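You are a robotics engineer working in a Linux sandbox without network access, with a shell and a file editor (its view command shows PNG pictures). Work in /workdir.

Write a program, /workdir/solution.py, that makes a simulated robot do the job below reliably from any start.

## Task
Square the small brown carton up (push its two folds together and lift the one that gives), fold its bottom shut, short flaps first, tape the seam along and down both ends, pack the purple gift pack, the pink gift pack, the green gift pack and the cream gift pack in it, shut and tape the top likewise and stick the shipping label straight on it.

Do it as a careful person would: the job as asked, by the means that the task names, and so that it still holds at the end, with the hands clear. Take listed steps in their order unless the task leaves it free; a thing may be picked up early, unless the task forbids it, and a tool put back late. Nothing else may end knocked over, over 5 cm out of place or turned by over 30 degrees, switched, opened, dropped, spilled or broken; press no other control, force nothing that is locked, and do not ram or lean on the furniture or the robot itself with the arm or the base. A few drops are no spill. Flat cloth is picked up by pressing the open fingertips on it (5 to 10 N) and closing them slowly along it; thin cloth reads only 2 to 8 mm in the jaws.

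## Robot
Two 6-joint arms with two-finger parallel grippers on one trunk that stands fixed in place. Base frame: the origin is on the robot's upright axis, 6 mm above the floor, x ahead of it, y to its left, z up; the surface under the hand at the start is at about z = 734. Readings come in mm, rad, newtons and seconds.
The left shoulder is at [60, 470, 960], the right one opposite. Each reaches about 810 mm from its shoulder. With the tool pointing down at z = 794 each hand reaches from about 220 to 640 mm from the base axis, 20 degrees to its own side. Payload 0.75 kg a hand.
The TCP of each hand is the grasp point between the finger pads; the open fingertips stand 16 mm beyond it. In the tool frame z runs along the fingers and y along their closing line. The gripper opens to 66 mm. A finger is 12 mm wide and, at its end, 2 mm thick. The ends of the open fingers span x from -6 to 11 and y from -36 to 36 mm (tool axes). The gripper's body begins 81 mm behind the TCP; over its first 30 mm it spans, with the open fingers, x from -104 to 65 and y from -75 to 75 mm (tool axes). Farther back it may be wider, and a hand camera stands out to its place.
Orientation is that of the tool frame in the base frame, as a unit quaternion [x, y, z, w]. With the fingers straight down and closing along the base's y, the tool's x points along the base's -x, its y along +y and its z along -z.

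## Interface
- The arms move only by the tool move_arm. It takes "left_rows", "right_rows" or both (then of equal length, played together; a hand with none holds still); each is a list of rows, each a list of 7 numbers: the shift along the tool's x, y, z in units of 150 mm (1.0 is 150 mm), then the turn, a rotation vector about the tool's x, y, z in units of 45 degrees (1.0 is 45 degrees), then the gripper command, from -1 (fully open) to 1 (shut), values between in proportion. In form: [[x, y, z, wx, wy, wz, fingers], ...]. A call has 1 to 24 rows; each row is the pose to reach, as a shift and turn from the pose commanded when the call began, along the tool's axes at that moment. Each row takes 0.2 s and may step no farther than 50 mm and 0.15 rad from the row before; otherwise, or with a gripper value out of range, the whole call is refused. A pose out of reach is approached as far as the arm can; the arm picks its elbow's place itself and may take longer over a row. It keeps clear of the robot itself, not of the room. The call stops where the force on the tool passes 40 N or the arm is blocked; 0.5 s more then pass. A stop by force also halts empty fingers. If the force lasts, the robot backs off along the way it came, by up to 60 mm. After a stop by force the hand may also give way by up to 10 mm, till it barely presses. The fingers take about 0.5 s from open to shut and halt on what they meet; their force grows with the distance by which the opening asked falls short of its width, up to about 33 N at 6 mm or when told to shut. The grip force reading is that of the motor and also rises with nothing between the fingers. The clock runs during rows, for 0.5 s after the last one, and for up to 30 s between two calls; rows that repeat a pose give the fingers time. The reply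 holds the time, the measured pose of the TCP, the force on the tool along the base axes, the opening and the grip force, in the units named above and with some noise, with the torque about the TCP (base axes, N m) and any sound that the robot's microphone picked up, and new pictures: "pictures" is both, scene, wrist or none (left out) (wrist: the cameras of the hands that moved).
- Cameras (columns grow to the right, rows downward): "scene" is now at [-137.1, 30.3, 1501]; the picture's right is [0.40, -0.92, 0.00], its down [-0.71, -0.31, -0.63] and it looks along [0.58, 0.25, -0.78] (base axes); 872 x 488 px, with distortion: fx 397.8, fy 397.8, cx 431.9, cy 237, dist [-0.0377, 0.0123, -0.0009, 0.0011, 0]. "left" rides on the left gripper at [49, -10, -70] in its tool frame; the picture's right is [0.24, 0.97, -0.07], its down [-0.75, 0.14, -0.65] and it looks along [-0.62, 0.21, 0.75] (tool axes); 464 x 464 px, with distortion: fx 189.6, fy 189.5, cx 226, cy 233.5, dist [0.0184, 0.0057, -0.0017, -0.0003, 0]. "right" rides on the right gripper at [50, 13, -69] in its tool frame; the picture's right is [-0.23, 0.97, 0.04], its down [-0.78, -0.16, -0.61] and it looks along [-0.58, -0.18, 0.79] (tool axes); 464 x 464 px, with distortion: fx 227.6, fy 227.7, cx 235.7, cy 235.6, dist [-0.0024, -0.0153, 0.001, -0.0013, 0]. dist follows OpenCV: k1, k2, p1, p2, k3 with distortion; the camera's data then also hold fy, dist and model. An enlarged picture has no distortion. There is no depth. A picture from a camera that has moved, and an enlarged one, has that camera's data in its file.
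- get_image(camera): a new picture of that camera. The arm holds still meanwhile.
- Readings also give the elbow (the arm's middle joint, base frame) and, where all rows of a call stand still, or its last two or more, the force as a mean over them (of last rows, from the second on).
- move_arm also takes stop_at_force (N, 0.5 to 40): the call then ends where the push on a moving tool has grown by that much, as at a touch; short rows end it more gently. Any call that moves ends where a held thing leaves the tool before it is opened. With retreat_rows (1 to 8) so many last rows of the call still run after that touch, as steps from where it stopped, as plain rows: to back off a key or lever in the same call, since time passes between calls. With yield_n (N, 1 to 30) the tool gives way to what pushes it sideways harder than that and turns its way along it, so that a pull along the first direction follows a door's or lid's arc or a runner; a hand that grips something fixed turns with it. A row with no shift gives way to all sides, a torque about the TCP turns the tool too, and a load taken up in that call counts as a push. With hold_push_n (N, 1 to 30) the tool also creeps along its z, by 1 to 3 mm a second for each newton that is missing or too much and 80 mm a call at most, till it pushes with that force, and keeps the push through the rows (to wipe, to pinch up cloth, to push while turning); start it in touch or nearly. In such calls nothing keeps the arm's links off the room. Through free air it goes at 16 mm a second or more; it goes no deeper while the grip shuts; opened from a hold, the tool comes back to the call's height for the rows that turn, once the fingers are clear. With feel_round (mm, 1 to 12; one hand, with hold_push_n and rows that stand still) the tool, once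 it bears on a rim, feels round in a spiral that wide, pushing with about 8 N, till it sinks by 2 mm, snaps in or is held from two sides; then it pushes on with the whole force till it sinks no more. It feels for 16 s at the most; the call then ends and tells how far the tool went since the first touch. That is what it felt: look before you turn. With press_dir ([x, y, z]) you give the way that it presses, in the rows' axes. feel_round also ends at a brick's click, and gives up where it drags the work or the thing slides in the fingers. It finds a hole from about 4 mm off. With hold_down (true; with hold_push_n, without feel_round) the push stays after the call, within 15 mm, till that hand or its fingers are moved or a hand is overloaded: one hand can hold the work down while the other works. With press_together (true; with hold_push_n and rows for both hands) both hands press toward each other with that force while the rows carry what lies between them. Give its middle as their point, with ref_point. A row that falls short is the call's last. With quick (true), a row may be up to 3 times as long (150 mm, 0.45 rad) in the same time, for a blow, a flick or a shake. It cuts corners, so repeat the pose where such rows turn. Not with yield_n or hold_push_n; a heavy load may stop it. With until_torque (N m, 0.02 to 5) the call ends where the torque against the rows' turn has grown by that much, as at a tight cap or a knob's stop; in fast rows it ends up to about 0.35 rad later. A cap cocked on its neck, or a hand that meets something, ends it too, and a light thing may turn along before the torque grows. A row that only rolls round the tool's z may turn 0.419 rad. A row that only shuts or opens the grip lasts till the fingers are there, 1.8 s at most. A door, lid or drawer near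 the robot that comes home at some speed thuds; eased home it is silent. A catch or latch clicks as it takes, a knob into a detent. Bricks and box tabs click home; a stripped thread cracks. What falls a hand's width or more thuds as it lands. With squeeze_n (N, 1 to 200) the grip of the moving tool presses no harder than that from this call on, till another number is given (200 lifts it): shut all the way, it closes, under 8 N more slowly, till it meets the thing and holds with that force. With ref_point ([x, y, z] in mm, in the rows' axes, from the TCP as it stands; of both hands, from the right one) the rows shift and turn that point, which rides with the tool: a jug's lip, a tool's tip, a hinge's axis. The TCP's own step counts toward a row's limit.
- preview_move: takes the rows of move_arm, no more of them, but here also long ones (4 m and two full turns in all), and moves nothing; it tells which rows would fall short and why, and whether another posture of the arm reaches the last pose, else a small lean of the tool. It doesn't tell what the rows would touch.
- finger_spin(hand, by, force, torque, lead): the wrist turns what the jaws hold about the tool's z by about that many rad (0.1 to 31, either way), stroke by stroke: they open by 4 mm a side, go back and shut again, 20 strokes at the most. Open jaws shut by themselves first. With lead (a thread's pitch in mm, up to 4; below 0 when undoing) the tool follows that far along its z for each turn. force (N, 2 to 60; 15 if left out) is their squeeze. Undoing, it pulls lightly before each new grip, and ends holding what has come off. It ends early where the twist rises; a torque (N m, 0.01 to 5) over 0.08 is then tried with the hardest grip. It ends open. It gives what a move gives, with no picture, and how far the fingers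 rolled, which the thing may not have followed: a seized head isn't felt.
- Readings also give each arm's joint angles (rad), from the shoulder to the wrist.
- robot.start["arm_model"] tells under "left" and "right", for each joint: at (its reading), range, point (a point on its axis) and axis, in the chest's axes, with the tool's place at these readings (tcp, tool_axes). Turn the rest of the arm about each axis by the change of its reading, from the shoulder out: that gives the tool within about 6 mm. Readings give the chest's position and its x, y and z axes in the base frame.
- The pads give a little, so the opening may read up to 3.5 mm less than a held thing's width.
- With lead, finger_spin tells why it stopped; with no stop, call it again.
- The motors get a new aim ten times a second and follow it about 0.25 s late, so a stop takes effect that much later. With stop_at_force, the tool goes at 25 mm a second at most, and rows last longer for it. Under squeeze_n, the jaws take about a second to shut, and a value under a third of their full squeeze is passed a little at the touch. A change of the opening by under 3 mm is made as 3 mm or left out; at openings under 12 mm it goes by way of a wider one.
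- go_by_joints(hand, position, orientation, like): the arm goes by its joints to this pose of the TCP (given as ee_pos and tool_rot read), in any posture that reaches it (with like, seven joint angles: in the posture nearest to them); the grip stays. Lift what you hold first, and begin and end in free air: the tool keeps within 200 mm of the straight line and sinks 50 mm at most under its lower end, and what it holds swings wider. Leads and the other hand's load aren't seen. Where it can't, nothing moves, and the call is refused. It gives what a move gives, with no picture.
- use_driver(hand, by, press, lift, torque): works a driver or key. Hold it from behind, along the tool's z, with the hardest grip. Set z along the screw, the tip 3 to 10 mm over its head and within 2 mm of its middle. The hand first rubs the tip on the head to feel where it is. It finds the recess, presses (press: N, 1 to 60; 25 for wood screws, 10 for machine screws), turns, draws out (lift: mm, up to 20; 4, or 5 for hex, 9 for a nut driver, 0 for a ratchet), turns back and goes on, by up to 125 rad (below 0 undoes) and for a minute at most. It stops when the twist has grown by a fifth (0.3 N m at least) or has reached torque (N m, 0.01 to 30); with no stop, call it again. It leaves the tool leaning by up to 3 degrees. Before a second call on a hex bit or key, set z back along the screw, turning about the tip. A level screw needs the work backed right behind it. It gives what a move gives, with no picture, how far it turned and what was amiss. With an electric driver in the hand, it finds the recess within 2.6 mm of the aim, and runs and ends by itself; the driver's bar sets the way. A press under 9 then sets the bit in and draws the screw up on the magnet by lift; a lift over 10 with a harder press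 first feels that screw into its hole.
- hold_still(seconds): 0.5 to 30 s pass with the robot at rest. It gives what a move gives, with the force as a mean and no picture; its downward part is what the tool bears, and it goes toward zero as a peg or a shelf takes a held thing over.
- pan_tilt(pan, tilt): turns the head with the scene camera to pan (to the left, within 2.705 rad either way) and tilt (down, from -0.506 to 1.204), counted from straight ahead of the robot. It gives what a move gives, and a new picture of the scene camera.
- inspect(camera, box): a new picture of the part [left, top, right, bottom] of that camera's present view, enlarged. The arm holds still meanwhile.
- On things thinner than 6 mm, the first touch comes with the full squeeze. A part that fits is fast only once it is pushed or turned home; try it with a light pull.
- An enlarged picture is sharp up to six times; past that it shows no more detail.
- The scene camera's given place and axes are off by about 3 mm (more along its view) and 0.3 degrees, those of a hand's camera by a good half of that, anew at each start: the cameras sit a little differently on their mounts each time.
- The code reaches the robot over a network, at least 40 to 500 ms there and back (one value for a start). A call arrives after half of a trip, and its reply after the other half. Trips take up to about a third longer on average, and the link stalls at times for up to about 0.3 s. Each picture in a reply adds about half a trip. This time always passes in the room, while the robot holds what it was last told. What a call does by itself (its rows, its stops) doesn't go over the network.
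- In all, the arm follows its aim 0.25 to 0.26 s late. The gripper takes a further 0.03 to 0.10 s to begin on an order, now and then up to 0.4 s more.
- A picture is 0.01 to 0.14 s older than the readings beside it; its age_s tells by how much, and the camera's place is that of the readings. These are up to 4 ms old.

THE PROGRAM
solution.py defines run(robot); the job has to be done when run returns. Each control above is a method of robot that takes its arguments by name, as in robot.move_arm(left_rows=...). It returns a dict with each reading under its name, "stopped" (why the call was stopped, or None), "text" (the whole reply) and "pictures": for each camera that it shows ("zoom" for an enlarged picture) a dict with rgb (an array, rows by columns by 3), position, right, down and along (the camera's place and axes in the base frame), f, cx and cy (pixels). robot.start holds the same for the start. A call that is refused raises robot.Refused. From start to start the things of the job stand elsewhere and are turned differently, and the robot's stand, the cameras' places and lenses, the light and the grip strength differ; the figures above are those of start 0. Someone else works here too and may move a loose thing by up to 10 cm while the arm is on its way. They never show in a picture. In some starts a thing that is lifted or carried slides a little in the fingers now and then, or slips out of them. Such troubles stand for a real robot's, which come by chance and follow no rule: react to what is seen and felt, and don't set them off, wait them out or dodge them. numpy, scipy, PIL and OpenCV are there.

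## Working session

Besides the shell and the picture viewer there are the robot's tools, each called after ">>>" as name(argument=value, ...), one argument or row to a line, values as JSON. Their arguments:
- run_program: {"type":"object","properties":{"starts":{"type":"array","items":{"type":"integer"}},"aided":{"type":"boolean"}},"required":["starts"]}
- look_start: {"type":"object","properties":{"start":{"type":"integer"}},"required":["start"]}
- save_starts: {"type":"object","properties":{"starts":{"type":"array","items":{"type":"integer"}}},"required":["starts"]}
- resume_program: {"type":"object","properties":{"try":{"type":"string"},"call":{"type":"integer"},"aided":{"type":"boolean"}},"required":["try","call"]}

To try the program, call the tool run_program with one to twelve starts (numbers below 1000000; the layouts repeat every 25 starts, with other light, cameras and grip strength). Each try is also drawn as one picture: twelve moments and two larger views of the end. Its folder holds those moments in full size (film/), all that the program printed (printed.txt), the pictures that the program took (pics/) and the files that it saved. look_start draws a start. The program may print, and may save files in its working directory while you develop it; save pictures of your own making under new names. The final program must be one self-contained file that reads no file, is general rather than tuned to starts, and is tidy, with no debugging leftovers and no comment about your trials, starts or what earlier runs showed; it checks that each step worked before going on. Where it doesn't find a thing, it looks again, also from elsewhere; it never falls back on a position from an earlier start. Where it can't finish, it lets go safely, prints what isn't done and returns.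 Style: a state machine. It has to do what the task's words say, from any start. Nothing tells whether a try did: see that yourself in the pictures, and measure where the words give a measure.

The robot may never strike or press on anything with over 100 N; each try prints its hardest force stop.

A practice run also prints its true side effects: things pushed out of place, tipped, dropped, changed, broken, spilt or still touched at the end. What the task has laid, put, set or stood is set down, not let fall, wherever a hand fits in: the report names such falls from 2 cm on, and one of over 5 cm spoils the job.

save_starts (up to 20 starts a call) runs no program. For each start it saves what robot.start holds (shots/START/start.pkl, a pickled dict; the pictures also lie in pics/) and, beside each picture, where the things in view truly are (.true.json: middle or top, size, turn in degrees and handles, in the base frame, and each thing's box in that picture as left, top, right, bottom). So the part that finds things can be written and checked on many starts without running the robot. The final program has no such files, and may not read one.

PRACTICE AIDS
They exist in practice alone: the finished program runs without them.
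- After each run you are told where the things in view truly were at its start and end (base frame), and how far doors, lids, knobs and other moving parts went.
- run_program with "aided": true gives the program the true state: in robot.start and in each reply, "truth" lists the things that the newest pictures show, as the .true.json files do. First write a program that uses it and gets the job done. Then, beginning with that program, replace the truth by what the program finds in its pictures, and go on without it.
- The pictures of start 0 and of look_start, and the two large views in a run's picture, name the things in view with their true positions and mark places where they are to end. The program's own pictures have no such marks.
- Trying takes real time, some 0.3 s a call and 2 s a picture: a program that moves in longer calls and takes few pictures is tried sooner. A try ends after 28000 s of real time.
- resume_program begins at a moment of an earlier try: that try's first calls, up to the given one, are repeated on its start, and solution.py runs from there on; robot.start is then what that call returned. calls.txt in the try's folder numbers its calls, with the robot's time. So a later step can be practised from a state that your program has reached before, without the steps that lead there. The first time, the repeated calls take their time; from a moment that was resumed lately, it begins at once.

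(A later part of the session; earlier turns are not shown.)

```bash
cd /workdir && cat src/g_job.py | sed -n 1,420p
```

```text
# ---------------------------------------------------------------- the job

class Job:
    """The state machine. A state does one step, checks it and gives the next state."""

    OPENING, SQUARING, BOTTOM_UP, UPRIGHT, LABELLING = (380, 90), (380, 10, 0), (395, -25, 65), (384, 14, 65), (384, 85, 100)
    SHEET = lattice(loop([(137, 122, 5), (137, -292, 5), (-137, -292, 5), (-137, 122, 5)]))
    OPENING_ROOM = np.concatenate([SHEET, lattice([box((-25, 15), (130, 175), (35, 35)), box((-30, 20), (-358, -300), (55, 55))])])
    LABEL_PLACE = Pose((0, -40, 0))
    SLOTS = {"purple": (52, 0, 13), "pink": (-8, 0, 8), "green": (61, 1, 15), "cream": (1, 1, 8)}
    TRIES = 5

    def __init__(self, robot):
        self.rig = Rig(robot, self.obstacles)
        self.eyes = Eyes(self.rig)
        self.bench = Bench(self.eyes)
        self.left, self.right = self.rig.arms
        self.sides = ((self.left, 1), (self.right, -1))
        self.gun_home = self.gun_grip = self.gun_width = self.label_grip = self.way_back = None
        self.push_height, self.gun_sag = 7.5, 0.0
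        self.to_do = ["square the carton up", "shut and tape its bottom", *(f"pack the {c} gift pack" for c in self.SLOTS),
                      "shut and tape its top", "stick the label on"]
        self.state = self.again = self.survey
        self.failures = collections.Counter()

    def run(self):
        while self.state:
            self.step()
        if self.to_do:
            print("Not done: " + "; ".join(self.to_do) + ".")

    def step(self):
        """Run one state. After trouble, let go and take the job up at `self.again`."""
        state = self.again = self.state
        try:
            self.state = state()
        except (Trouble, ArithmeticError, LookupError, ValueError, cv2.error) as trouble:
            print(f"{state.__name__}: {trouble}")
            self.failures[state.__name__, len(self.to_do)] += 1
            self.state = self.again if max(self.failures.values()) < self.TRIES else None
            self.let_go()

    def let_go(self):
        """Put back what the hands hold and draw them back, but for a hand that the next state needs as it is."""
        rig = self.rig
        busy = {self.take_gun: self.left, self.stick_label: self.right}.get(self.state)
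        for arm in (arm for arm in (self.right, self.left) if arm is not busy):
            try:
                if arm.held and (arm.width > 15 or self.label_grip):
                    self.lay_gun_down() if arm.load else self.lay_back(arm)
                arm.held, arm.load = [], 0.0
                if arm.width > 0.8 or self.label_grip:
                    rig.fingers([arm], max(OPEN, opening(arm.width + 25)), squeeze_n=200)
                if arm.pose.p[2] < self.bench.table + 300:
                    rig.move({arm: arm.pose.shifted(25 * Z - 50 * arm.pose.R[:, 2])}, mm=10)
                rig.park(arm)
            except Trouble as trouble:
                print(f"letting go: {trouble}")
                self.failures["let_go", len(self.to_do)] += 1
                if max(self.failures.values()) < self.TRIES:
                    return self.let_go()
                self.state = None

    def obstacles(self):
        return self.bench.obstacles()

    def station(self, place):
        """The carton as it is, moved to a place of work."""
        carton = self.bench.carton
        return replace(carton, frame=level(*place[:2], carton.frame.p[2], place[2]))

    def both(self, pose, *steps):
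        """Ways for both hands, from a function of the hand's side (1 is left) and a step's numbers."""
        return {arm: [pose(side, *step) for step in steps] for arm, side in self.sides}

    def look(self, arm, camera, target):
        """A view of a target by a hand's camera, from a given place."""
        poses = [Pose.placing((50, 0, -70), camera, aim(target - camera, x=Z) @ turn(Z, roll) @ turn(Y, tilt))
                 for tilt in (8, 20, 35, 50) for roll in range(0, 360, 45)]
        self.rig.fingers([arm], OPEN)
        self.rig.begin(arm, *([pose] for pose in poses if self.rig.clearance(arm, [pose], self.obstacles(), arm.width).min() > 25))
        return self.eyes.wrist(arm)

    def drag(self, frame, there, middle, spread, check):
        """Slide the carton from one frame to another, under two fingertips on either side of its point `middle`."""
        rig = self.rig

        def way(side, nearer):
            axes = aim(-Z * cos(10) - side * Y * sin(10), x=-X)
            return [frame.toward(there, part) @ Pose.placing(TIP, middle + vec(-nearer, side * spread, height), axes)
                    for part, height in ((0, 60), (0, 15), (0, -12), (0.5, -12), (1, -12), (1, 60))]

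        rig.fingers(rig.arms, SHUT)
        ways = {arm: rig.begin(arm, *(way(side, nearer) for nearer in (0, 30, 60, 85)), ample=0.04) for arm, side in self.sides}
        check()
        rig.move({arm: way[1] for arm, way in ways.items()})
        rig.move({arm: way[2:-1] for arm, way in ways.items()}, mm=7)
        lag = np.mean([arm.goal.p - arm.pose.p for arm in rig.arms], axis=0) * (X + Y)
        rig.move({arm: arm.goal.shifted(lag) for arm in rig.arms}, mm=7, onward=True)
        rig.move({arm: way[-1] for arm, way in ways.items()})

    def check_unmoved(self):
        before = self.bench.carton.frame
        if self.bench.see_carton().frame.gap(before)[0] > 4:
            raise Trouble("the carton has been moved")

    def check_pinch(self, *arms):
        if not all(1 < arm.width < 5 for arm in arms):
            raise Trouble("a flap is not between the fingers")

    # ------------------------------------------------------------ getting ready

    def survey(self):
        bench = self.bench
        for arm in self.rig.arms:
            self.rig.move({arm: arm.pose.shifted(Z * max(0.0, 950 - arm.pose.p[2]))}, grip=OPEN)
            self.rig.park(arm)
        bench.table = bench.USUAL_HEIGHT
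        bench.white = white_tone(self.eyes.scene(Eyes.AHEAD), bench.table)
        bench.see_all(measure_table=True)
        return self.calibrate_arms

    def calibrate_arms(self):
        """Each hand looks at the things from four sides, which tells where it truly is."""
        rig, bench = self.rig, self.bench
        self.again = self.survey
        shots = []
        for arm, side in ((self.left, 1), (self.right, -1)):
            own = []
            for bearing, slant, roll in ((60, 35, 180), (100, 35, 90), (75, 45, 0), (35, 35, -80)):
                ahead = turn(Z, -side * bearing)[:, 0]
                axes = aim(ahead * sin(slant) - Z * cos(slant), x=ahead) @ turn(Z, side * roll)
                camera = bench.carton.frame.p - 370 * axes[:, 2]
                rig.begin(arm, *([Pose.placing((50, 0, -70), camera + back * unit(arm.shoulder - camera), axes @ turn(Y, 25))]
                                 for back in (0, 50, 100, -50)))
                own.append((arm.motors, rig.call("get_image", camera=arm.side)["pictures"][arm.side], arm.finger_blocks()))
            rig.park(arm)
            arm.camera_offset = camera_offset(arm, [View(picture, arm.forward(q).inverse()) for q, picture, _ in own])
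            shots += [(arm, q, View(picture, Pose(arm.forward(q).R @ arm.camera_offset), fingers)) for q, picture, fingers in own]
        things = [*bench.carton.blocks(), *bench.pack_blocks(), *moved(bench.gun, Gun.SHAPE),
                  *moved(bench.label, [*Label.EDGE, Label.FEEDER])]
        zeros, shift, share = calibrate(shots, things)
        before = bench.base
        bench.see_flat_carton()
        if share < 0.5 - 0.03 * sum(self.failures.values()) or bench.base.gap(before)[0] > 3:
            raise Trouble("the hands' pictures do not agree with the scene")
        for arm, zero in zeros.items():
            arm.zero = zero
        bench.base, self.eyes.shift = bench.base.shifted(shift), shift
        bench.table += shift[2]
        return self.clear_packs

    def clear_packs(self):
        """Move aside any pack that would cramp the work on the carton, or lie out of sight behind it."""
        bench = self.bench
        bench.see_all()
        upright = Carton(level(*self.UPRIGHT[:2], bench.table + Carton.LID, self.UPRIGHT[2]), upper=(0, 0, -28, -28)).blocks()
        for colour, top in sorted(bench.packs.items(), key=lambda pack: pack[1].p[1]):
            pack = moved(top, Pack.shape(bench.pack_size))
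            cramping = distances(self.opening_place() @ self.OPENING_ROOM, pack).min() < 6 or distances(lattice(pack), upright).min() < 90
            if cramping or self.eyes.wide.sees(lattice(pack), upright).mean() < 0.6:
                self.move_aside(colour)
        return self.place_carton

    def move_aside(self, colour):
        bench = self.bench
        self.take_pack(colour)
        top = bench.packs.pop(colour)
        way = [top.inverse() @ pose for pose in self.way_back]
        room = np.concatenate([lattice(Pack.shape(bench.pack_size * (1.2, 3, 1))), way[-1] @ self.left.points(66)])
        liked = level(400, 440, top.p[2], top.yaw + wrapped(90 - top.yaw))
        bench.packs[colour] = there = bench.roomiest(liked, [liked.shifted(by) for by in grid(140, 70, 10)], room)
        self.way_back = [there @ pose for pose in way]
        self.let_go()
        bench.see_pack(colour)
        if bench.packs[colour].gap(there)[0] > 30:
            raise Trouble(f"the {colour} gift pack did not get out of the way")

    def opening_place(self, allowed=lambda frame: True):
        """The place for the flat carton where the hands have most room beside its folds."""
        liked = level(*self.OPENING, self.bench.table)
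        frames = [liked.shifted(by).turned(Z, yaw) for by in grid(30, 80, 10) for yaw in range(-4, 13, 4)]
        return self.bench.roomiest(liked, [self.bench.base, *filter(allowed, frames)], self.OPENING_ROOM)

    # ------------------------------------------------------------ squaring the carton up

    def place_carton(self):
        """Slide the flat carton to its place, in stages if the straight way is barred."""
        bench, sheet = self.bench, self.SHEET
        for last in (False, False, False, True):
            base, neighbours = bench.base, bench.neighbours()
            least = min(5, distances(base @ sheet, neighbours).min())
            there = self.opening_place(lambda frame: distances(base.toward(frame, 0.5) @ sheet, neighbours).min() >= least)
            slack = 40 if last else 20 if distances(base @ self.OPENING_ROOM, neighbours).min() > 7 else 6
            if np.abs(there @ sheet - base @ sheet).max() < slack:
                return self.open_carton
            self.again = self.clear_packs
            self.drag(base, there, (-35, -85, 10), 160, self.check_flat_carton)
            self.rig.park(self.left, self.right)
            bench.see_all()
        raise Trouble("the carton does not slide with the hands")

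    def check_flat_carton(self):
        bench = self.bench
        seen, share = slide([self.eyes.close(bench.carton.blocks())], Carton.lying(Pose(), 2).blocks(), bench.base)
        if share < 0.35 or seen.gap(bench.base)[0] > 4:
            raise Trouble("the carton has been moved")

    def open_carton(self):
        """Push the right fold, at the height of its crease, against the left hand, and lift it as it gives."""
        rig, bench, left, right = self.rig, self.bench, self.left, self.right
        self.again = self.check_opened
        along = bench.base.R[:, 1]

        def tip(side, at, lean):
            return Pose.placing((2, -2 * side, 16), at, aim(-Z * cos(lean) - side * along * sin(lean), y=along))

        def beside(side, height):
            return tip(side, bench.base @ (-5, 219 * side - 86, height), 23 + 5 * side)

        def edge():
            return right.pose @ (2, 2, 16)

        for arm, way in self.both(beside, (90,), (0,)).items():
            rig.begin(arm, way)
        rig.move(self.both(beside, (50,)), grip=SHUT)
        self.check_flat_carton()
        rig.move(self.both(beside, (18,)), mm=12)
        for arm in (left, right):
            if not rig.touch(arm, -40 * Z) or abs((arm.pose @ TIP)[2] - bench.table) > 9:
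                raise Trouble("a fingertip did not come down on the bench")
        start = edge() + Z * self.push_height
        rig.play({left: [left.command.shifted(-4 * Z)]})
        rig.move({right: [tip(-1, start - 5 * along, 24), tip(-1, start + 2 * along - 2 * Z, 24)]}, mm=3)
        for _ in range(17):
            if -right.force @ along < 11:
                rig.play({right: [right.command.shifted(3 * along + 0.4 * Z * (start - edge()))]})
        if not 12 < (edge() - start) @ along < 42:
            self.push_height -= 1.0
            raise Trouble("the hands did not meet the folds")
        crease, radius, arc = edge() + Carton.SHORT * along - 6 * Z, Carton.SHORT - 8, []
        rig.play({right: [right.command.shifted((Z + 0.4 * along) * lift) for lift in (8, 16, 22, 26)]})
        for angle in range(10, 78, 8):
            spoke = Z * sin(angle) - along * cos(angle)
            arc.append(tip(-1, crease + radius * spoke, 24))
            rig.play({right: right.commands(arc[-1:])})
            radius += np.clip((right.force @ spoke - np.interp(angle, (18, 42), (20, 10))) / 3, -3, 4)
            if np.linalg.norm(edge() - crease) > Carton.SHORT + 8 or -right.force @ along > 28:
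                self.push_height += 1.0
                break
        down = arc[:1:-1] if len(arc) > 6 else arc[::-1]
        rig.move({right: [*down, down[-1].shifted(10 * Z - 45 * along), down[-1].shifted(90 * Z - 60 * along)]}, mm=20)
        rig.move({left: left.pose.shifted(100 * Z + 20 * along)})
        return self.check_opened

    def check_opened(self):
        self.rig.park(self.left, self.right)
        self.bench.see_lying_carton()
        self.again = self.clear_packs
        if self.bench.carton.corner < 12:
            raise Trouble("the carton has not opened")
        return self.stand_carton

    def stand_carton(self):
        """Pinch the raised fold, and roll the carton onto its top flaps."""
        rig, bench, right = self.rig, self.bench, self.right
        self.again = self.check_opened
        across, along = bench.base.R.T[:2]
        corner = bench.carton.corner
        low = bench.base @ (0, 120, Carton.CARD)
        raised = low - Carton.LONG * along + Carton.SHORT * (Z * sin(corner) - along * cos(corner))

        def fork(at, slope, deep, over=0):
            ahead, up = along * cos(slope) - Z * sin(slope), along * sin(slope) + Z * cos(slope)
            return Pose.placing(TIP, at + deep * ahead + over * up - 20 * across, aim(ahead * cos(20) + across * sin(20), y=up))

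        def sheet(roll, slope, lift):
            middle = low - 205 * cos(slope) * along + Z * (lift + 205 * sin(slope) + 133 * sin(roll) * cos(slope))
            return Pose(middle, turn(across, -slope) @ aim(Z * sin(roll) - across * cos(roll), y=along))

        grip = sheet(0, 20, 0).inverse() @ fork(low, 20, -368)
        rolling = [sheet(*step) @ grip for step in ((0, 20, 0), (20, 14, 12), (45, 8, 15), (70, 3, 15), (90, 0, 15), (90, 0, -5))]
        for slope in (28, 35, 42, 48, 55):
            entry = [fork(raised, slope, -60, 5), fork(raised, slope, 0, 10), fork(raised, slope, 30, slope / 2.7), rolling[0]]
            if rig.clearance(right, entry, bench.neighbours(), 66).min() > 6:
                break
        rig.fingers([right], OPEN)
        rig.begin(right, entry + rolling)
        rig.move({right: entry}, mm=15)
        rig.fingers([right], SHUT)
        if not 4 < right.width < 16:
            raise Trouble("the fold is not between the fingers")
        self.again = self.check_standing
        bench.carton = Carton(sheet(90, 0, 0).shifted(-20 * across), 25.0)
        rig.move({right: rolling[1:]}, mm=10, rad=0.08)
        rig.move({right: rolling[-1].shifted(5 * Z)}, mm=0.5, ease=OPEN)
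        rig.move({right: right.pose.shifted(30 * Z - 90 * along)}, mm=10)
        return self.check_standing

    def check_standing(self):
        self.again = self.check_opened
        self.rig.park(self.left, self.right)
        self.bench.see_carton(reach=64)
        return self.square_carton

    def square_carton(self):
        """With a short flap in each hand, bend the corners past square and back."""
        rig, bench = self.rig, self.bench
        self.again = self.check_standing
        carton, there = bench.carton, self.station(self.SQUARING)
        steps = [*[(0, carton.corner, out) for out in (110, 95, 55, 67)], (0.5, max(60, carton.corner), 67),
                 (1, 95, 67), (1, 136, 67), (1, 96, 67), (1, 96, 53)]
        rig.fingers(rig.arms, opening(min(40, 97 * sin(carton.corner))))
        ways = {arm: rig.begin(arm, *([Carton(carton.frame.toward(there.frame, part), corner).pinch(arm.side, -12, out, facing, lean)
                                       for part, corner, out in steps] for lean in (0, 8, -8, 16, -16)), ample=0.04)
                for arm, facing in self.sides}
        self.check_unmoved()
        rig.move({arm: way[1] for arm, way in ways.items()})
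        rig.move({arm: way[2] for arm, way in ways.items()}, mm=8)
        rig.fingers(rig.arms, SHUT)
        self.check_pinch(*rig.arms)
        bench.carton = replace(there, corner=80.0)
        for part in (slice(3, 7), slice(7, 8), slice(8, 9)):
            rig.move({arm: way[part] for arm, way in ways.items()}, mm=12, rad=0.09)
        self.check_pinch(*rig.arms)
        rig.fingers(rig.arms, opening(40))
        bench.see_carton(Carton(there.frame))
        return self.fold_bottom_short_flaps

    # ------------------------------------------------------------ folding

    def fold_bottom_short_flaps(self):
        """Push both short flaps right in against the walls, so that they spring back no higher than level."""
        rig, carton = self.rig, self.bench.carton
        self.again = self.turn_carton

        def pad(side, fold, width=4.0, out=None):
            tilt = np.interp(fold, (0, 90, 100, 120, 140, 160), (0, -30, -30, -12, 0, 8))
            return carton.pad("left" if side > 0 else "right", fold, out or np.interp(fold, (90, 150), (57, 50)),
                              3 - 24 * side, side, tilt, -side * min(fold, 140) / 7, width)

        if max(carton.upper[:2]) > 25:
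            carton = self.carry(self.SQUARING)
            rig.fingers(rig.arms, opening(40))
            for arm, way in self.both(pad, (-10, 40, 120), (100, 40)).items():
                rig.begin(arm, way)
        self.bench.carton = carton.folded({0: 90, 1: 90})
        rig.move(self.both(pad, *[(fold, 40) for fold in range(-10, 101, 10)]), mm=8)
        rig.move(self.both(pad, (110, 20), (120,)), mm=4, ease=SHUT)
        rig.move(self.both(pad, (130,), (143,), (156,), (168,), (175,)), mm=6)
        for _ in range(6):
            if (self.right.force - self.left.force) @ Y < 44:
                rig.play({arm: [arm.command.shifted(3 * side * Y)] for arm, side in self.sides})
        rig.move(self.both(pad, (140,), (115,), (90,), (30, 4, 130)))
        return self.turn_carton

    def carry(self, place):
        """Take the carton to a place of work by a long flap, and look at it there."""
        rig, left, carton, there = self.rig, self.left, self.bench.carton, self.station(place)

        def pinch(part, out, facing, lean):
            return replace(carton, frame=carton.frame.toward(there.frame, part)).pinch("back", 30, out, facing, lean, max(0, carton.upper[3]))

        rig.fingers([left], opening(40))
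        way = rig.begin(left, *([pinch(*step, facing, lean) for step in ((0, 130), (0, 50), (0.5, 52), (1, 50), (1, 130))]
                                for lean in (-30, -22, -38) for facing in (1, -1)), ample=0.04)
        rig.move({left: way[1]}, mm=15)
        rig.fingers([left], SHUT)
        self.check_pinch(left)
        self.bench.carton = there
        rig.move({left: way[2:4]}, mm=12, rad=0.08)
        rig.fingers([left], opening(40))
        rig.move({left: [way[4], way[4].shifted(150 * Y)]})
        if abs(wrapped(self.bench.see_carton(loose=(0, 1)).frame.yaw - there.frame.yaw)) > 8:
            raise Trouble("the carton did not turn with the hand")
        return self.bench.carton

    def turn_carton(self):
        """Turn the carton so that each hand faces a long flap, and the head sees how the short ones stand."""
        self.rig.park(self.left, self.right)
        if max(self.bench.see_carton(loose=(2, 3, 0, 1)).upper[2:]) < 25:
            carton = self.carry(self.BOTTOM_UP)
            self.again = self.fold_bottom_short_flaps
            if min(carton.upper[:2]) < 82 or abs(carton.corner - 90) > 6:
                raise Trouble("the short flaps do not stay down")
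        self.tick("square the carton up")
        return self.fold_bottom_long_flaps

    def fold_bottom_long_flaps(self):
        """Each hand folds a long flap with one finger while the other backs the wall."""
        rig, left, right, carton = self.rig, self.left, self.right, self.bench.carton
        self.again = self.turn_carton
        outward = carton.frame.R[:, 0]
        rig.fingers(rig.arms, OPEN)
        ways = {}
        for arm, side, sign in ((left, "back", 1), (right, "front", -1)):
            options = [[carton.fork(side, fold, 52, 0, facing, swing=swing) for fold in (-10, 0, 15, 30, 45, 60, 75, 90, 96)]
                       for swing in (0, 12, -12) for facing in (1, -1)]
            ways[arm] = rig.begin(arm, *([way[0].shifted(50 * sign * outward + 15 * Z), *way] for way in options))
        rig.move({arm: way[1] for arm, way in ways.items()}, mm=15)
        self.bench.carton = carton.folded({2: 30, 3: 30})
        rig.move({arm: way[2:] for arm, way in ways.items()}, mm=5)
        rig.press(right, 14)
        rig.move({left: [ways[left][5], ways[left][5].shifted(90 * outward + 60 * Z)]}, mm=20)
        self.bench.see_carton(carton.folded({2: 90, 3: 45}), loose=(3,))
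        return self.hold_lid

    def fold_top_short_flaps(self):
        """Push the far short flap so far in that it stays down; the left hand holds the near one down on the packs."""
        rig, left, right = self.rig, self.left, self.right
        carton = self.bench.see_carton(loose=(2, 3, 0, 1))
        outward = carton.frame.R[:, 0]
        if carton.upper[2] > -15:
            return self.fold_top_long_flap if carton.upper[2] > 25 else self.spread_flaps

        def pad(side, fold, out=None):
            out = out or np.interp(fold, (96, 150), (57, 50))
            if side > 0:
                return carton.pad("left", fold, out, -25, -1, -15 if fold < 100 else 3, 10)
```

```bash
cd /workdir && cat src/g_job.py | sed -n 420,840p
```

```text
                return carton.pad("left", fold, out, -25, -1, -15 if fold < 100 else 3, 10)
            return carton.pad("right", fold, out, np.interp(fold, (110, 150), (-5, 24)), -1, np.interp(fold, (140, 160), (0, 8)), 20)

        rig.fingers(rig.arms, SHUT, squeeze_n=200)
        for arm, way in self.both(pad, (-12, 115), (-18, 60), (96,)).items():
            rig.begin(arm, way)
        rig.move(self.both(pad, (-18, 60)), mm=15)
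        self.bench.carton = carton.folded({0: 50, 1: 80})
        rig.move(self.both(pad, *[(fold,) for fold in range(0, 97, 12)]), mm=8)
        rig.move({left: pad(1, 104), right: pad(-1, 120)}, mm=4)
        rig.press(left, 14)
        rig.move({right: [pad(-1, fold) for fold in (130, 145, 160, 172)]}, mm=6)
        rig.move({right: [*(pad(-1, fold) for fold in (140, 115, 90)), pad(-1, 30, 110), pad(-1, 30, 130).shifted(-160 * outward)]})
        carton = self.bench.see_carton(carton.folded({0: 106, 1: 90}), loose=(1,))
        if carton.upper[1] < 78:
            raise Trouble("the far short flap does not stay down")
        rig.move({left: [carton.pad("left", fold, 74, -25, -1, 5, 10).turned(Z, -30) for fold in (88, 100)]}, mm=5)
        rig.press(left, 14)
        return self.fold_top_long_flap

    def fold_top_long_flap(self):
        """The right hand folds its long flap over the short ones, which frees the left hand."""
        rig, left, right, carton = self.rig, self.left, self.right, self.bench.carton
        self.again = self.fold_top_short_flaps
        outward = carton.frame.R[:, 0]
        way = [carton.fork("front", fold, np.interp(fold, (0, 60), (64, 52)), -25, -1, 27) for fold in (-40, -20, *range(0, 91, 15), 96)]
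        rig.fingers([right], OPEN)
        rig.begin(right, [way[0].shifted(30 * (Z - outward)), *way])
        rig.move({right: way[0]}, mm=15)
        self.bench.carton = carton.folded({2: 15})
        rig.move({right: way[1:]}, mm=5)
        rig.press(right, 14)
        if left.pose.gap(carton.frame)[0] < 200:
            rig.move({left: [left.pose.shifted(130 * Z + 20 * outward), left.pose.shifted(140 * Z + 200 * outward)]}, mm=20)
        self.bench.see_carton(carton.folded({0: 90, 1: 90, 2: 90}), loose=(3,))
        return self.hold_lid

    def hold_lid(self):
        """The left hand folds its long flap and takes over the other one too."""
        rig, left, right, carton = self.rig, self.left, self.right, self.bench.carton
        self.again = self.check_tape
        outward = carton.frame.R[:, 0]
        steps = [(fold, 69, 55) for fold in np.linspace(min(38, carton.upper[3] - 12), 78, 6)]
        way = [carton.poke(fold, out, 30, slope) for fold, out, slope in (*steps, (84, 80, 60), (86, 100, 65), (93, 100, 65))]
        rig.fingers([left], SHUT)
        rig.begin(left, [way[0].shifted(50 * outward + 30 * Z), *way])
        rig.move({left: way[0]}, mm=15)
        rig.move({left: way[1:]}, mm=6)
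        rig.press(left, 20)
        if right.pose.gap(carton.frame)[0] < 200:
            rig.move({right: right.pose.shifted(80 * Z - 120 * outward)})
        rig.park(right)
        if min(self.bench.see_carton(replace(carton, upper=(90,) * 4), loose=() if carton.tape else (2, 3)).upper[2:]) < 82:
            raise Trouble("the long flaps are not down")
        return self.take_gun

    # ------------------------------------------------------------ taping

    def gun_way(self, gun):
        """The hand's way down to the lying gun and up with it, and the joints at both ends.

        Lifted level, the gun would turn in the fingers; so it is first rolled up on its roller's rim."""
        outward = unit((gun @ Gun.HANDLE - self.right.shoulder) * (X + Y))
        for lean, swing in itertools.product(range(2, 15, 2), (0, 20, 40, 60, 80, -25, -50)):
            hand = (gun @ Gun.GRIP).turned(outward, lean, gun @ Gun.HANDLE)
            way = [hand.shifted(gun.R @ by) for by in ((-8, 0, 70), (-8, 0, 4), (0, 0, 0))]
            way += [gun.turned(Z, -swing * part) @ Gun.GRIP.turned(X, roll, Gun.RIM).shifted(lift * Z)
                    for part, roll, lift in ((0.2, 28, 0), (0.5, 52, 0), (1, 58, 120))]
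            first, last = (self.right.postures(pose)[1] for pose in (way[0], way[-1]))
            if self.right.leeway(way, first) > 0.03:
                return way, first, last
        raise Trouble("the tape gun's place is out of reach")

    def grasp_gun(self):
        rig, bench, right = self.rig, self.bench, self.right
        rig.fingers([right], opening(50))
        bench.see_gun()
        rig.travel(right, self.gun_way(bench.gun)[1])
        gun = bench.still_there(right, Gun.SHAPE, bench.gun)
        way = self.gun_way(gun)[0]
        rig.move({right: way[1:3]}, mm=10)
        rig.settle({right: way[2]})
        rig.fingers([right], SHUT)
        if abs(right.width - 24) > 6:
            raise Trouble("the gun's handle is not between the fingers")
        self.gun_home, self.gun_grip, bench.gun = self.gun_home or gun, Gun.GRIP, None
        right.held = [solid for droop in (0, 28) for solid in moved(Gun.GRIP.turned(Y, -droop).inverse(), Gun.BULK)]
        right.load = 4.0
        rig.move({right: way[3:]}, mm=12, rad=0.08)

    def take_gun(self):
        """Bring the gun beside the carton, and measure how it sits in the hand."""
        right = self.right
        self.bench.see_carton()
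        self.grasp_gun()
        self.rig.travel(right, right.postures(self.gun_hand(138, -150, 35, 80))[1])
        gun, share = find_held([self.eyes.wrist(right)], Gun.SHAPE, right.pose @ Gun.GRIP.inverse(), Gun.HANDLE, (4, 1, 4, 4, 10, 5))
        self.gun_grip, self.gun_width = gun.inverse() @ right.pose, right.width
        if share < 0.4 or self.gun_grip.gap(Gun.GRIP)[1] > 0.1 + 0.06 * self.failures["take_gun", len(self.to_do)]:
            raise Trouble("the tape gun sits askew in the hand")
        return self.lay_tape

    def gun_hand(self, x, y, z, slope):
        """The hand with the gun's roller at a place in the seam's frame, and the handle at a slope."""
        return self.bench.carton.seam @ Pose.placing(Gun.ROLLER, (x, y, z), aim(-Y, x=X * cos(slope) - Z * sin(slope))) @ self.gun_grip

    def roller_height(self, hand):
        return (self.bench.carton.seam.inverse() @ hand @ self.gun_grip.inverse() @ Gun.ROLLER)[2]

    def roll(self, *steps, mm=4.0, onward=True):
        """Take the gun through these steps; gives what was heard."""
        self.rig.heard = ""
        way = [self.gun_hand(*step).shifted(self.gun_sag * Z) for step in steps]
        self.rig.move({self.right: way}, mm=mm, rad=min(0.08, mm / 100), onward=onward)
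        return self.rig.heard

    def press_roller(self, pried, steps):
        """Go through the steps till the gun's handle pries the jaws open by so many mm; gives the last one."""
        for step in steps:
            self.gun_sag = self.roller_height(self.right.goal) - self.roller_height(self.right.pose)
            self.roll(step)
            if self.right.width >= self.gun_width + pried:
                break
        return step

    def lay_tape(self):
        """Roll the tape up the far end, along the seam and down the near end, and tip the gun to cut it."""
        rig, left, carton = self.rig, self.left, self.bench.carton
        self.again, self.gun_sag = self.take_gun, 0.0
        for pried in (0.35, 1.0):
            self.roll((162, -60, 6, 88), (160, 0, -34, 90), (158, 0, -60, 91), mm=12, onward=False)
            far = self.press_roller(pried, [(x, 0, -57, 91) for x in range(112, 91, -4)])[0]
            if "rip" in self.roll((far, 0, -10, 90)):
                break
            self.roll((165, 0, -14, 88), (165, -60, 30, 88), mm=12)
        else:
            raise Trouble("the tape did not take")
        self.roll((106, 0, 6, 82), (104, 0, -2, 60), (98, 0, -14, 45))
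        self.gun_sag += np.clip(self.roller_height(self.right.pose) - 5, -10, 0)
        self.roll((94, 0, -15, 45), (43, 0, -15, 45))
        aside = carton.poke(90, 36, 0, 65)
        rig.move({left: [left.pose.shifted(15 * Z), aside.shifted(15 * Z), aside.shifted(-3 * Z)]}, mm=8)
        rig.press(left, 20)
        self.roll((-40, 0, -15, 45), (-112, 0, -15, 38), (-135, 0, -11, 33), (-150, 0, -8, 29))
        near = self.press_roller(1.3, [(-126, 0, -15, 29), (-116, 0, -9, 29), *[(x, 0, -4, 29) for x in range(-111, -95, 4)]])[0]
        self.roll((near, 0, -40, 29))
        for slope in (38, 44, 50, 56):
            if "snap" in self.roll((near - 6, 0, -45, slope)):
                break
        self.roll((-160, 0, -45, 45), (-178, 0, 10, 45), mm=6)
        self.roll((-185, -30, 45, 60), (-100, -200, 60, 75), mm=12)
        return self.put_gun_back

    def lay_gun_down(self):
        rig, right = self.rig, self.right
        way, _, joints = self.gun_way(self.gun_home)
        rig.travel(right, joints)
        rig.move({right: way[:1:-1]}, mm=10, rad=0.08)
        right.held, right.load = [], 0.0
        rig.fingers([right], opening(40))
        rig.move({right: [way[1], way[0].shifted(40 * Z)]}, mm=20)
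        self.bench.gun = self.gun_home

    def put_gun_back(self):
        self.again = self.check_gun_back
        self.lay_gun_down()
        self.rig.move({self.left: [self.left.pose.shifted(40 * Z), self.left.pose.shifted(150 * (Y + Z))]})
        return self.check_gun_back

    def check_gun_back(self):
        self.rig.park(self.left, self.right)
        self.bench.see_gun()
        shift, angle = self.bench.gun.gap(self.gun_home)
        if shift > 35 or angle > 0.35:
            self.grasp_gun()
            raise Trouble("the tape gun was not back in its place")
        return self.check_tape

    def check_tape(self):
        """The tape has to cover the whole seam and reach well down both ends."""
        bench = self.bench
        view, down = self.eyes.close(bench.carton.blocks()), range(12, 38, 5)
        taped = find_carton([view], replace(bench.carton, upper=(90,) * 4, tape=(0, 0)), 24, ())
        sprung = find_carton([view], replace(bench.carton, upper=(90, 90, 50, 50), tape=()), 24, (2, 3, 3))
        carton = bench.see_carton(max(taped, sprung, key=lambda found: found[1])[0])
        seam = find_tape(view, carton.seam, range(-110, 111, 5)).all(1)
        if seam.mean() < 0.25:
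            self.again = self.fold_top_short_flaps if carton.lower else self.turn_carton
            raise Trouble("no tape holds the long flaps down")
        carton = bench.see_carton(replace(carton, upper=(90,) * 4, tape=(0, 0)))
        near, far = (carton.seam @ Pose(123.5 * way * X, aim(way * X, x=-Z)) for way in (-1, 1))
        near = find_tape(view, near, down).any(1)
        far = find_tape(self.look(self.right, far @ (-90, -30, 110), far @ (25, 0, 0)), far, down).any(1)
        self.rig.park(self.right)
        self.again = self.hold_lid
        if seam.mean() < 0.92 or min(near.mean(), far.mean()) < 0.8:
            raise Trouble(f"tape covers {seam.mean():.0%} of the seam, {near.mean():.0%} and {far.mean():.0%} of the ends")
        self.tick("shut and tape its top" if carton.lower else "shut and tape its bottom")
        return self.clear_feeder if carton.lower else self.flip_carton

    # ------------------------------------------------------------ packing

    def flip_carton(self):
        """Hold the carton between both hands' tips and roll it over."""
        rig, bench = self.rig, self.bench
        carton = bench.see_carton()
        self.again = self.check_flipped

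        def tip(side, out, lift, roll, frame=carton.frame):
            ahead = -side * X * cos(10) - Z * sin(10)
            axes = turn(ahead, -side * (roll + 55)) @ aim(ahead, x=Z)
            return frame @ Pose.placing(TIP, (side * (89 + out), 0, lift - 27), axes)

        bulk = [tip(side, out, -28, 180, Pose()) @ self.left.points(0) for side in (1, -1) for out in (-10, 20)]
        bulk.append(lattice([box((-89, 89), (-124, 124), (-120, -120))]))
        there = bench.roomiest(carton.frame, [carton.frame.shifted(by) for by in grid(40, 50, 10)], np.concatenate(bulk))
        over = [(-17, 0, 0), *[(-17, 78, roll) for roll in range(0, 181, 45)], (-17, 30, 180, there), (-17, -31, 180, there)]
        rig.fingers(rig.arms, SHUT)
        for arm, way in self.both(tip, (50, 60, 0), *over).items():
            rig.begin(arm, way)
        rig.move(self.both(tip, (12, 0, 0)), mm=20)
        rig.settle({self.left: tip(1, 12, 0, 0), self.right: tip(-1, 12, 0, 0)}, 3)
        rig.move(self.both(tip, *over), mm=10, rad=0.1)
        bench.carton = replace(carton, frame=there)
        rig.move(self.both(tip, (15, -28, 180, there), (50, 100, 180, there)), mm=10)
        return self.check_flipped

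    def check_flipped(self):
        bench = self.bench
        self.again = self.flip_carton
        frame = bench.carton.frame
        self.rig.park(self.left, self.right)
        bench.see_carton(Carton(level(*frame.p[:2], bench.table + Carton.LID, frame.yaw), 180 - bench.carton.corner, lower=90.0))
        return self.spread_flaps

    def spread_flaps(self):
        """Bend both long flaps outward to make room for the hand, and bring the carton within its reach."""
        rig = self.rig
        carton, there = self.bench.see_carton(loose=(2, 3)), self.station(self.UPRIGHT)
        rig.fingers(rig.arms, opening(45))
        ways = {}
        for arm, side, fold in ((self.left, "back", carton.upper[3]), (self.right, "front", carton.upper[2])):
            steps = [(0, fold, 125), (0, fold, 50), *[(k / 4, fold - (65 + fold) * k / 4, 50) for k in (1, 2, 3, 4)],
                     (1, -49, 50), (1, -32, 50), (1, -32, 125)]
            ways[arm] = rig.begin(arm, *([replace(carton, frame=carton.frame.toward(there.frame, part)).pinch(side, 0, out, facing, lean, bend)
                                          for part, bend, out in steps] for lean in (0, -10, 10, -20, 20) for facing in (1, -1)))
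        rig.move({arm: way[1] for arm, way in ways.items()}, mm=15)
        rig.fingers(rig.arms, SHUT)
        self.check_pinch(*rig.arms)
        self.bench.carton = there.folded({2: -28, 3: -28})
        rig.move({arm: way[2:-1] for arm, way in ways.items()}, mm=6)
        rig.fingers(rig.arms, OPEN)
        rig.move({arm: way[-1] for arm, way in ways.items()}, mm=15)
        rig.park(*rig.arms)
        if max(self.bench.see_carton(loose=(2, 3)).upper[2:]) > -18:
            raise Trouble("the long flaps do not stay spread")
        return self.pack_gift if self.bench.packs else self.fold_top_short_flaps

    def pack_grasp(self, top):
        """The best way to take a pack: the hand in the pack's frame, and its way down."""
        bench, left, height = self.bench, self.left, self.bench.pack_size[2]
        near = [Rig.PLATFORM, *bench.carton.blocks()]
        options = []
        for frame in (f for f in (top, top.turned(Z, 180)) if f.R[1, 0] > -0.3):
            for lean, roll in itertools.product(range(12, 43, 6), range(-21, 28, 3)):
                grip = Pose.placing(TIP, (-14, 0, 9 - height), aim(-Z * cos(lean) - X * sin(lean), x=X))
                hand = (frame @ grip).turned(frame.R[:, 0], -roll, frame @ grip @ TIP)
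                hand = hand.shifted(Z * max(0, 33 * abs(sin(roll)) - 6) - frame.R[:, 1] * roll / 9)
                stretch = np.linalg.norm(hand @ (0, 0, -left.HAND) + 50 * Z - left.shoulder)
                room = self.rig.clearance(left, [hand, hand.shifted(50 * Z)], near, 66).min()
                liked = np.interp(top.p[0], (480, 560), (0, 6))
                cost = abs(roll - liked) + lean / 2 + 3 * max(0, 12 - room) + 5 * max(0, stretch - 592)
                options.append((cost, grip, [hand.shifted(50 * Z), hand]))
        return min(options, key=lambda option: option[0])[1:]

    def take_pack(self, colour):
        """Lift a pack off the bench; gives the hand in the pack's frame."""
        rig, bench, left = self.rig, self.bench, self.left
        shape, width = Pack.shape(bench.pack_size), bench.pack_size[1]
        bench.see_pack(colour)
        rig.fingers([left], OPEN)
        rig.begin(left, self.pack_grasp(bench.packs[colour])[1])
        grip, self.way_back = self.pack_grasp(bench.still_there(left, shape, bench.packs[colour]))
        rig.move({left: self.way_back}, mm=8)
        rig.fingers([left], SHUT, squeeze_n=14)
        if not width - 6 < left.width < width + 12:
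            raise Trouble(f"the {colour} gift pack is not between the fingers")
        left.held = moved(grip.inverse(), shape)
        rig.move({left: self.way_back[0].shifted(20 * unit(left.shoulder - left.pose.p))}, mm=10)
        return grip

    def pack_gift(self):
        """Take the next pack and lay it in the carton."""
        rig, bench, left = self.rig, self.bench, self.left
        colour = next(c for c in self.SLOTS if c in bench.packs)
        along, layer, roll = self.SLOTS[colour]
        _, width, height = bench.pack_size
        shape = Pack.shape(bench.pack_size)
        carton = bench.see_carton()
        grip = self.take_pack(colour)

        def hand(y, z, tilt=0.0):
            return carton.frame @ Pose((0, y, z + width / 2 * sin(tilt)), turn(X, tilt)) @ grip

        rest = (layer + 1) * height - 45
        above = hand(0.55 * along, height + 145).turned(carton.frame.R[:, 1], 15)
        rig.travel(left, left.postures(above)[0])
        self.check_unmoved()
        rig.move({left: hand(0.55 * along, height + 65)}, mm=20)
        expected = left.pose @ grip.inverse()
        seen, share = find_held([self.eyes.wrist(left).unprinted(expected.p)], shape, expected, grip.p, (6, 1, 4, 2, 10, 2))
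        if share > 0.4:
            grip = Pose(seen.inverse() @ left.pose.p, grip.R)
        rig.move({left: [hand(0.55 * along, height + 65), hand(along, rest + 45, roll), hand(along, rest, roll)]}, mm=8)
        rig.settle({left: hand(along, rest, roll)}, 3)
        if left.width < width - 6:
            raise Trouble(f"the {colour} gift pack has slipped out")
        left.held = []
        rig.fingers([left], max(OPEN, opening(left.width + 9)))
        rig.move({left: [hand(along, rest + 45, roll), hand(0.55 * along, height + 100)]}, mm=15)
        laid = carton.frame @ Pose((0, along, rest))
        share = slide([self.eyes.wrist(left).unprinted(laid.p)], shape, laid, (12, 7, 4, 3))[1]
        rig.move({left: above})
        rig.park(left)
        if share < 0.3 and bench.pack_in(self.eyes.scene(), colour):
            raise Trouble(f"the {colour} gift pack does not lie in the carton")
        del bench.packs[colour]
        self.tick(f"pack the {colour} gift pack")
        return self.pack_gift if bench.packs else self.fold_top_short_flaps

    def lay_back(self, arm):
        if arm.pose.gap(self.bench.carton.frame)[0] < 140:
            self.rig.move({arm: arm.pose.shifted(Z * (self.bench.table + 220 - arm.pose.p[2]))}, mm=15)
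        self.rig.move({arm: self.rig.begin(arm, self.way_back)}, mm=8)

    # ------------------------------------------------------------ labelling

    def clear_feeder(self):
        """Slide the carton away from the label's feeder."""
        carton, there = self.bench.see_carton(), self.station(self.LABELLING)
        self.drag(carton.seam, there.seam, (0, 0, 0), 72, self.check_unmoved)
        self.bench.carton = there
        self.rig.park(self.left, self.right)
        if vec(*self.bench.see_carton().frame.gap(there.frame)) @ (1, 100) > 50:
            raise Trouble("the carton did not slide with the hands")
        return self.take_label

    def take_label(self):
        """Pinch the end of the label that stands out from its feeder, as flatly as there is room for, and peel it off."""
        rig, bench, right = self.rig, self.bench, self.right
        bench.see_label()
        near = [*bench.carton.blocks(), *moved(bench.gun, Gun.BULK)]

        def way(label, slope, grip):
            hand = label @ Pose.placing(TIP, (15 - Label.LENGTH / 2, 0, -3), turn(Y, slope) @ grip)
            return [hand @ Pose((0, 0, -45)), hand, hand.shifted(Z * (30 + 100 * sin(slope)))]

        grips = [aim(turn(Z, swing)[:, 0], y=Z * facing) for swing in (0, 15, -15, 30) for facing in (1, -1)]
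        for slope, grip in itertools.product(range(20, 70, 5), grips):
            poses = way(bench.label, slope, grip)
            if rig.clearance(right, poses, near, 24).min() > 8 and max(right.leeway(poses, q) for q in right.postures(poses[0])) > 0.15:
                break
        rig.fingers([right], opening(24), squeeze_n=200)
        rig.begin(right, poses)
        poses = way(bench.still_there(right, [*Label.EDGE, Label.FEEDER], bench.label, rise=3), slope, grip)
        rig.move({right: poses[1]}, mm=8)
        rig.settle({right: poses[1]})
        rig.fingers([right], SHUT)
        right.held = [box((-70, 70), (-30, 30), (0, 125))]
        rig.move({right: poses[2]}, mm=8)
        rig.park(right)
        if label_stands_out(self.eyes.close(moved(bench.label, Label.EDGE)), bench.label) > 0.5:
            raise Trouble("the label is still on its feeder")
        self.label_grip, self.way_back = Pose(R=grip), poses[:0:-1]
        return self.stick_label

    def stick_label(self):
        """Lay the label down from its free end on, beside the tape, and wipe it on."""
        rig, left, right = self.rig, self.left, self.right
        place = self.bench.see_carton().seam @ self.LABEL_PLACE

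        def hand(slope, lift=0.0, back=0.0):
            at = (57 - 99 * cos(slope) - back, 0, 3 + lift + 99 * sin(slope))
            return place @ Pose.placing(TIP, at, turn(Y, 36) @ self.label_grip.R)

        def finger(x, lift):
            return place @ Pose.placing((-4, 0, 16), (x, 0, lift), aim(-Y * sin(50) - Z * cos(50), x=Z))

        rig.begin(right, [hand(45, 80), hand(0)])
        self.check_unmoved()
        rig.move({right: hand(45, 25)}, mm=20)
        self.again, right.held = self.check_label, []
        rig.move({right: [hand(slope) for slope in (45, 30, 15, 0)]}, mm=5)
        rig.begin(left, [finger(35, 60), finger(35, 0)])
        rig.move({left: [finger(35, 15), finger(35, -8)]}, mm=6, grip=SHUT)
        rig.move({right: hand(0, 4)}, mm=1, ease=opening(10))
        rig.move({right: [hand(0, 8, 30), hand(0, 60, 80)]}, mm=5)
        rig.park(right)
        rig.move({left: [finger(*step) for step in ((-54, -8), (-54, 15), (0, 15), (0, -8), (54, -8), (54, 60))]}, mm=6)
        rig.park(left)
        return self.check_label

    def check_label(self):
        """The label has to lie wholly on the lid, and straight."""
        carton = self.bench.see_carton()
        label, share = find_stuck_label(self.eyes.close(carton.blocks()[:4]), carton.seam @ self.LABEL_PLACE)
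        if share < 0.5:
            self.again = self.take_label
            raise Trouble("the label is not on the carton")
        label = carton.seam.inverse() @ label
        if abs(label.yaw) < 8 and abs(label.p[1]) + Label.WIDTH / 2 < Carton.SHORT / 2 + 5:
            self.tick("stick the label on")
        return None

    def tick(self, item):
        if item in self.to_do:
            self.to_do.remove(item)


def run(robot):
    Job(robot).run()
```

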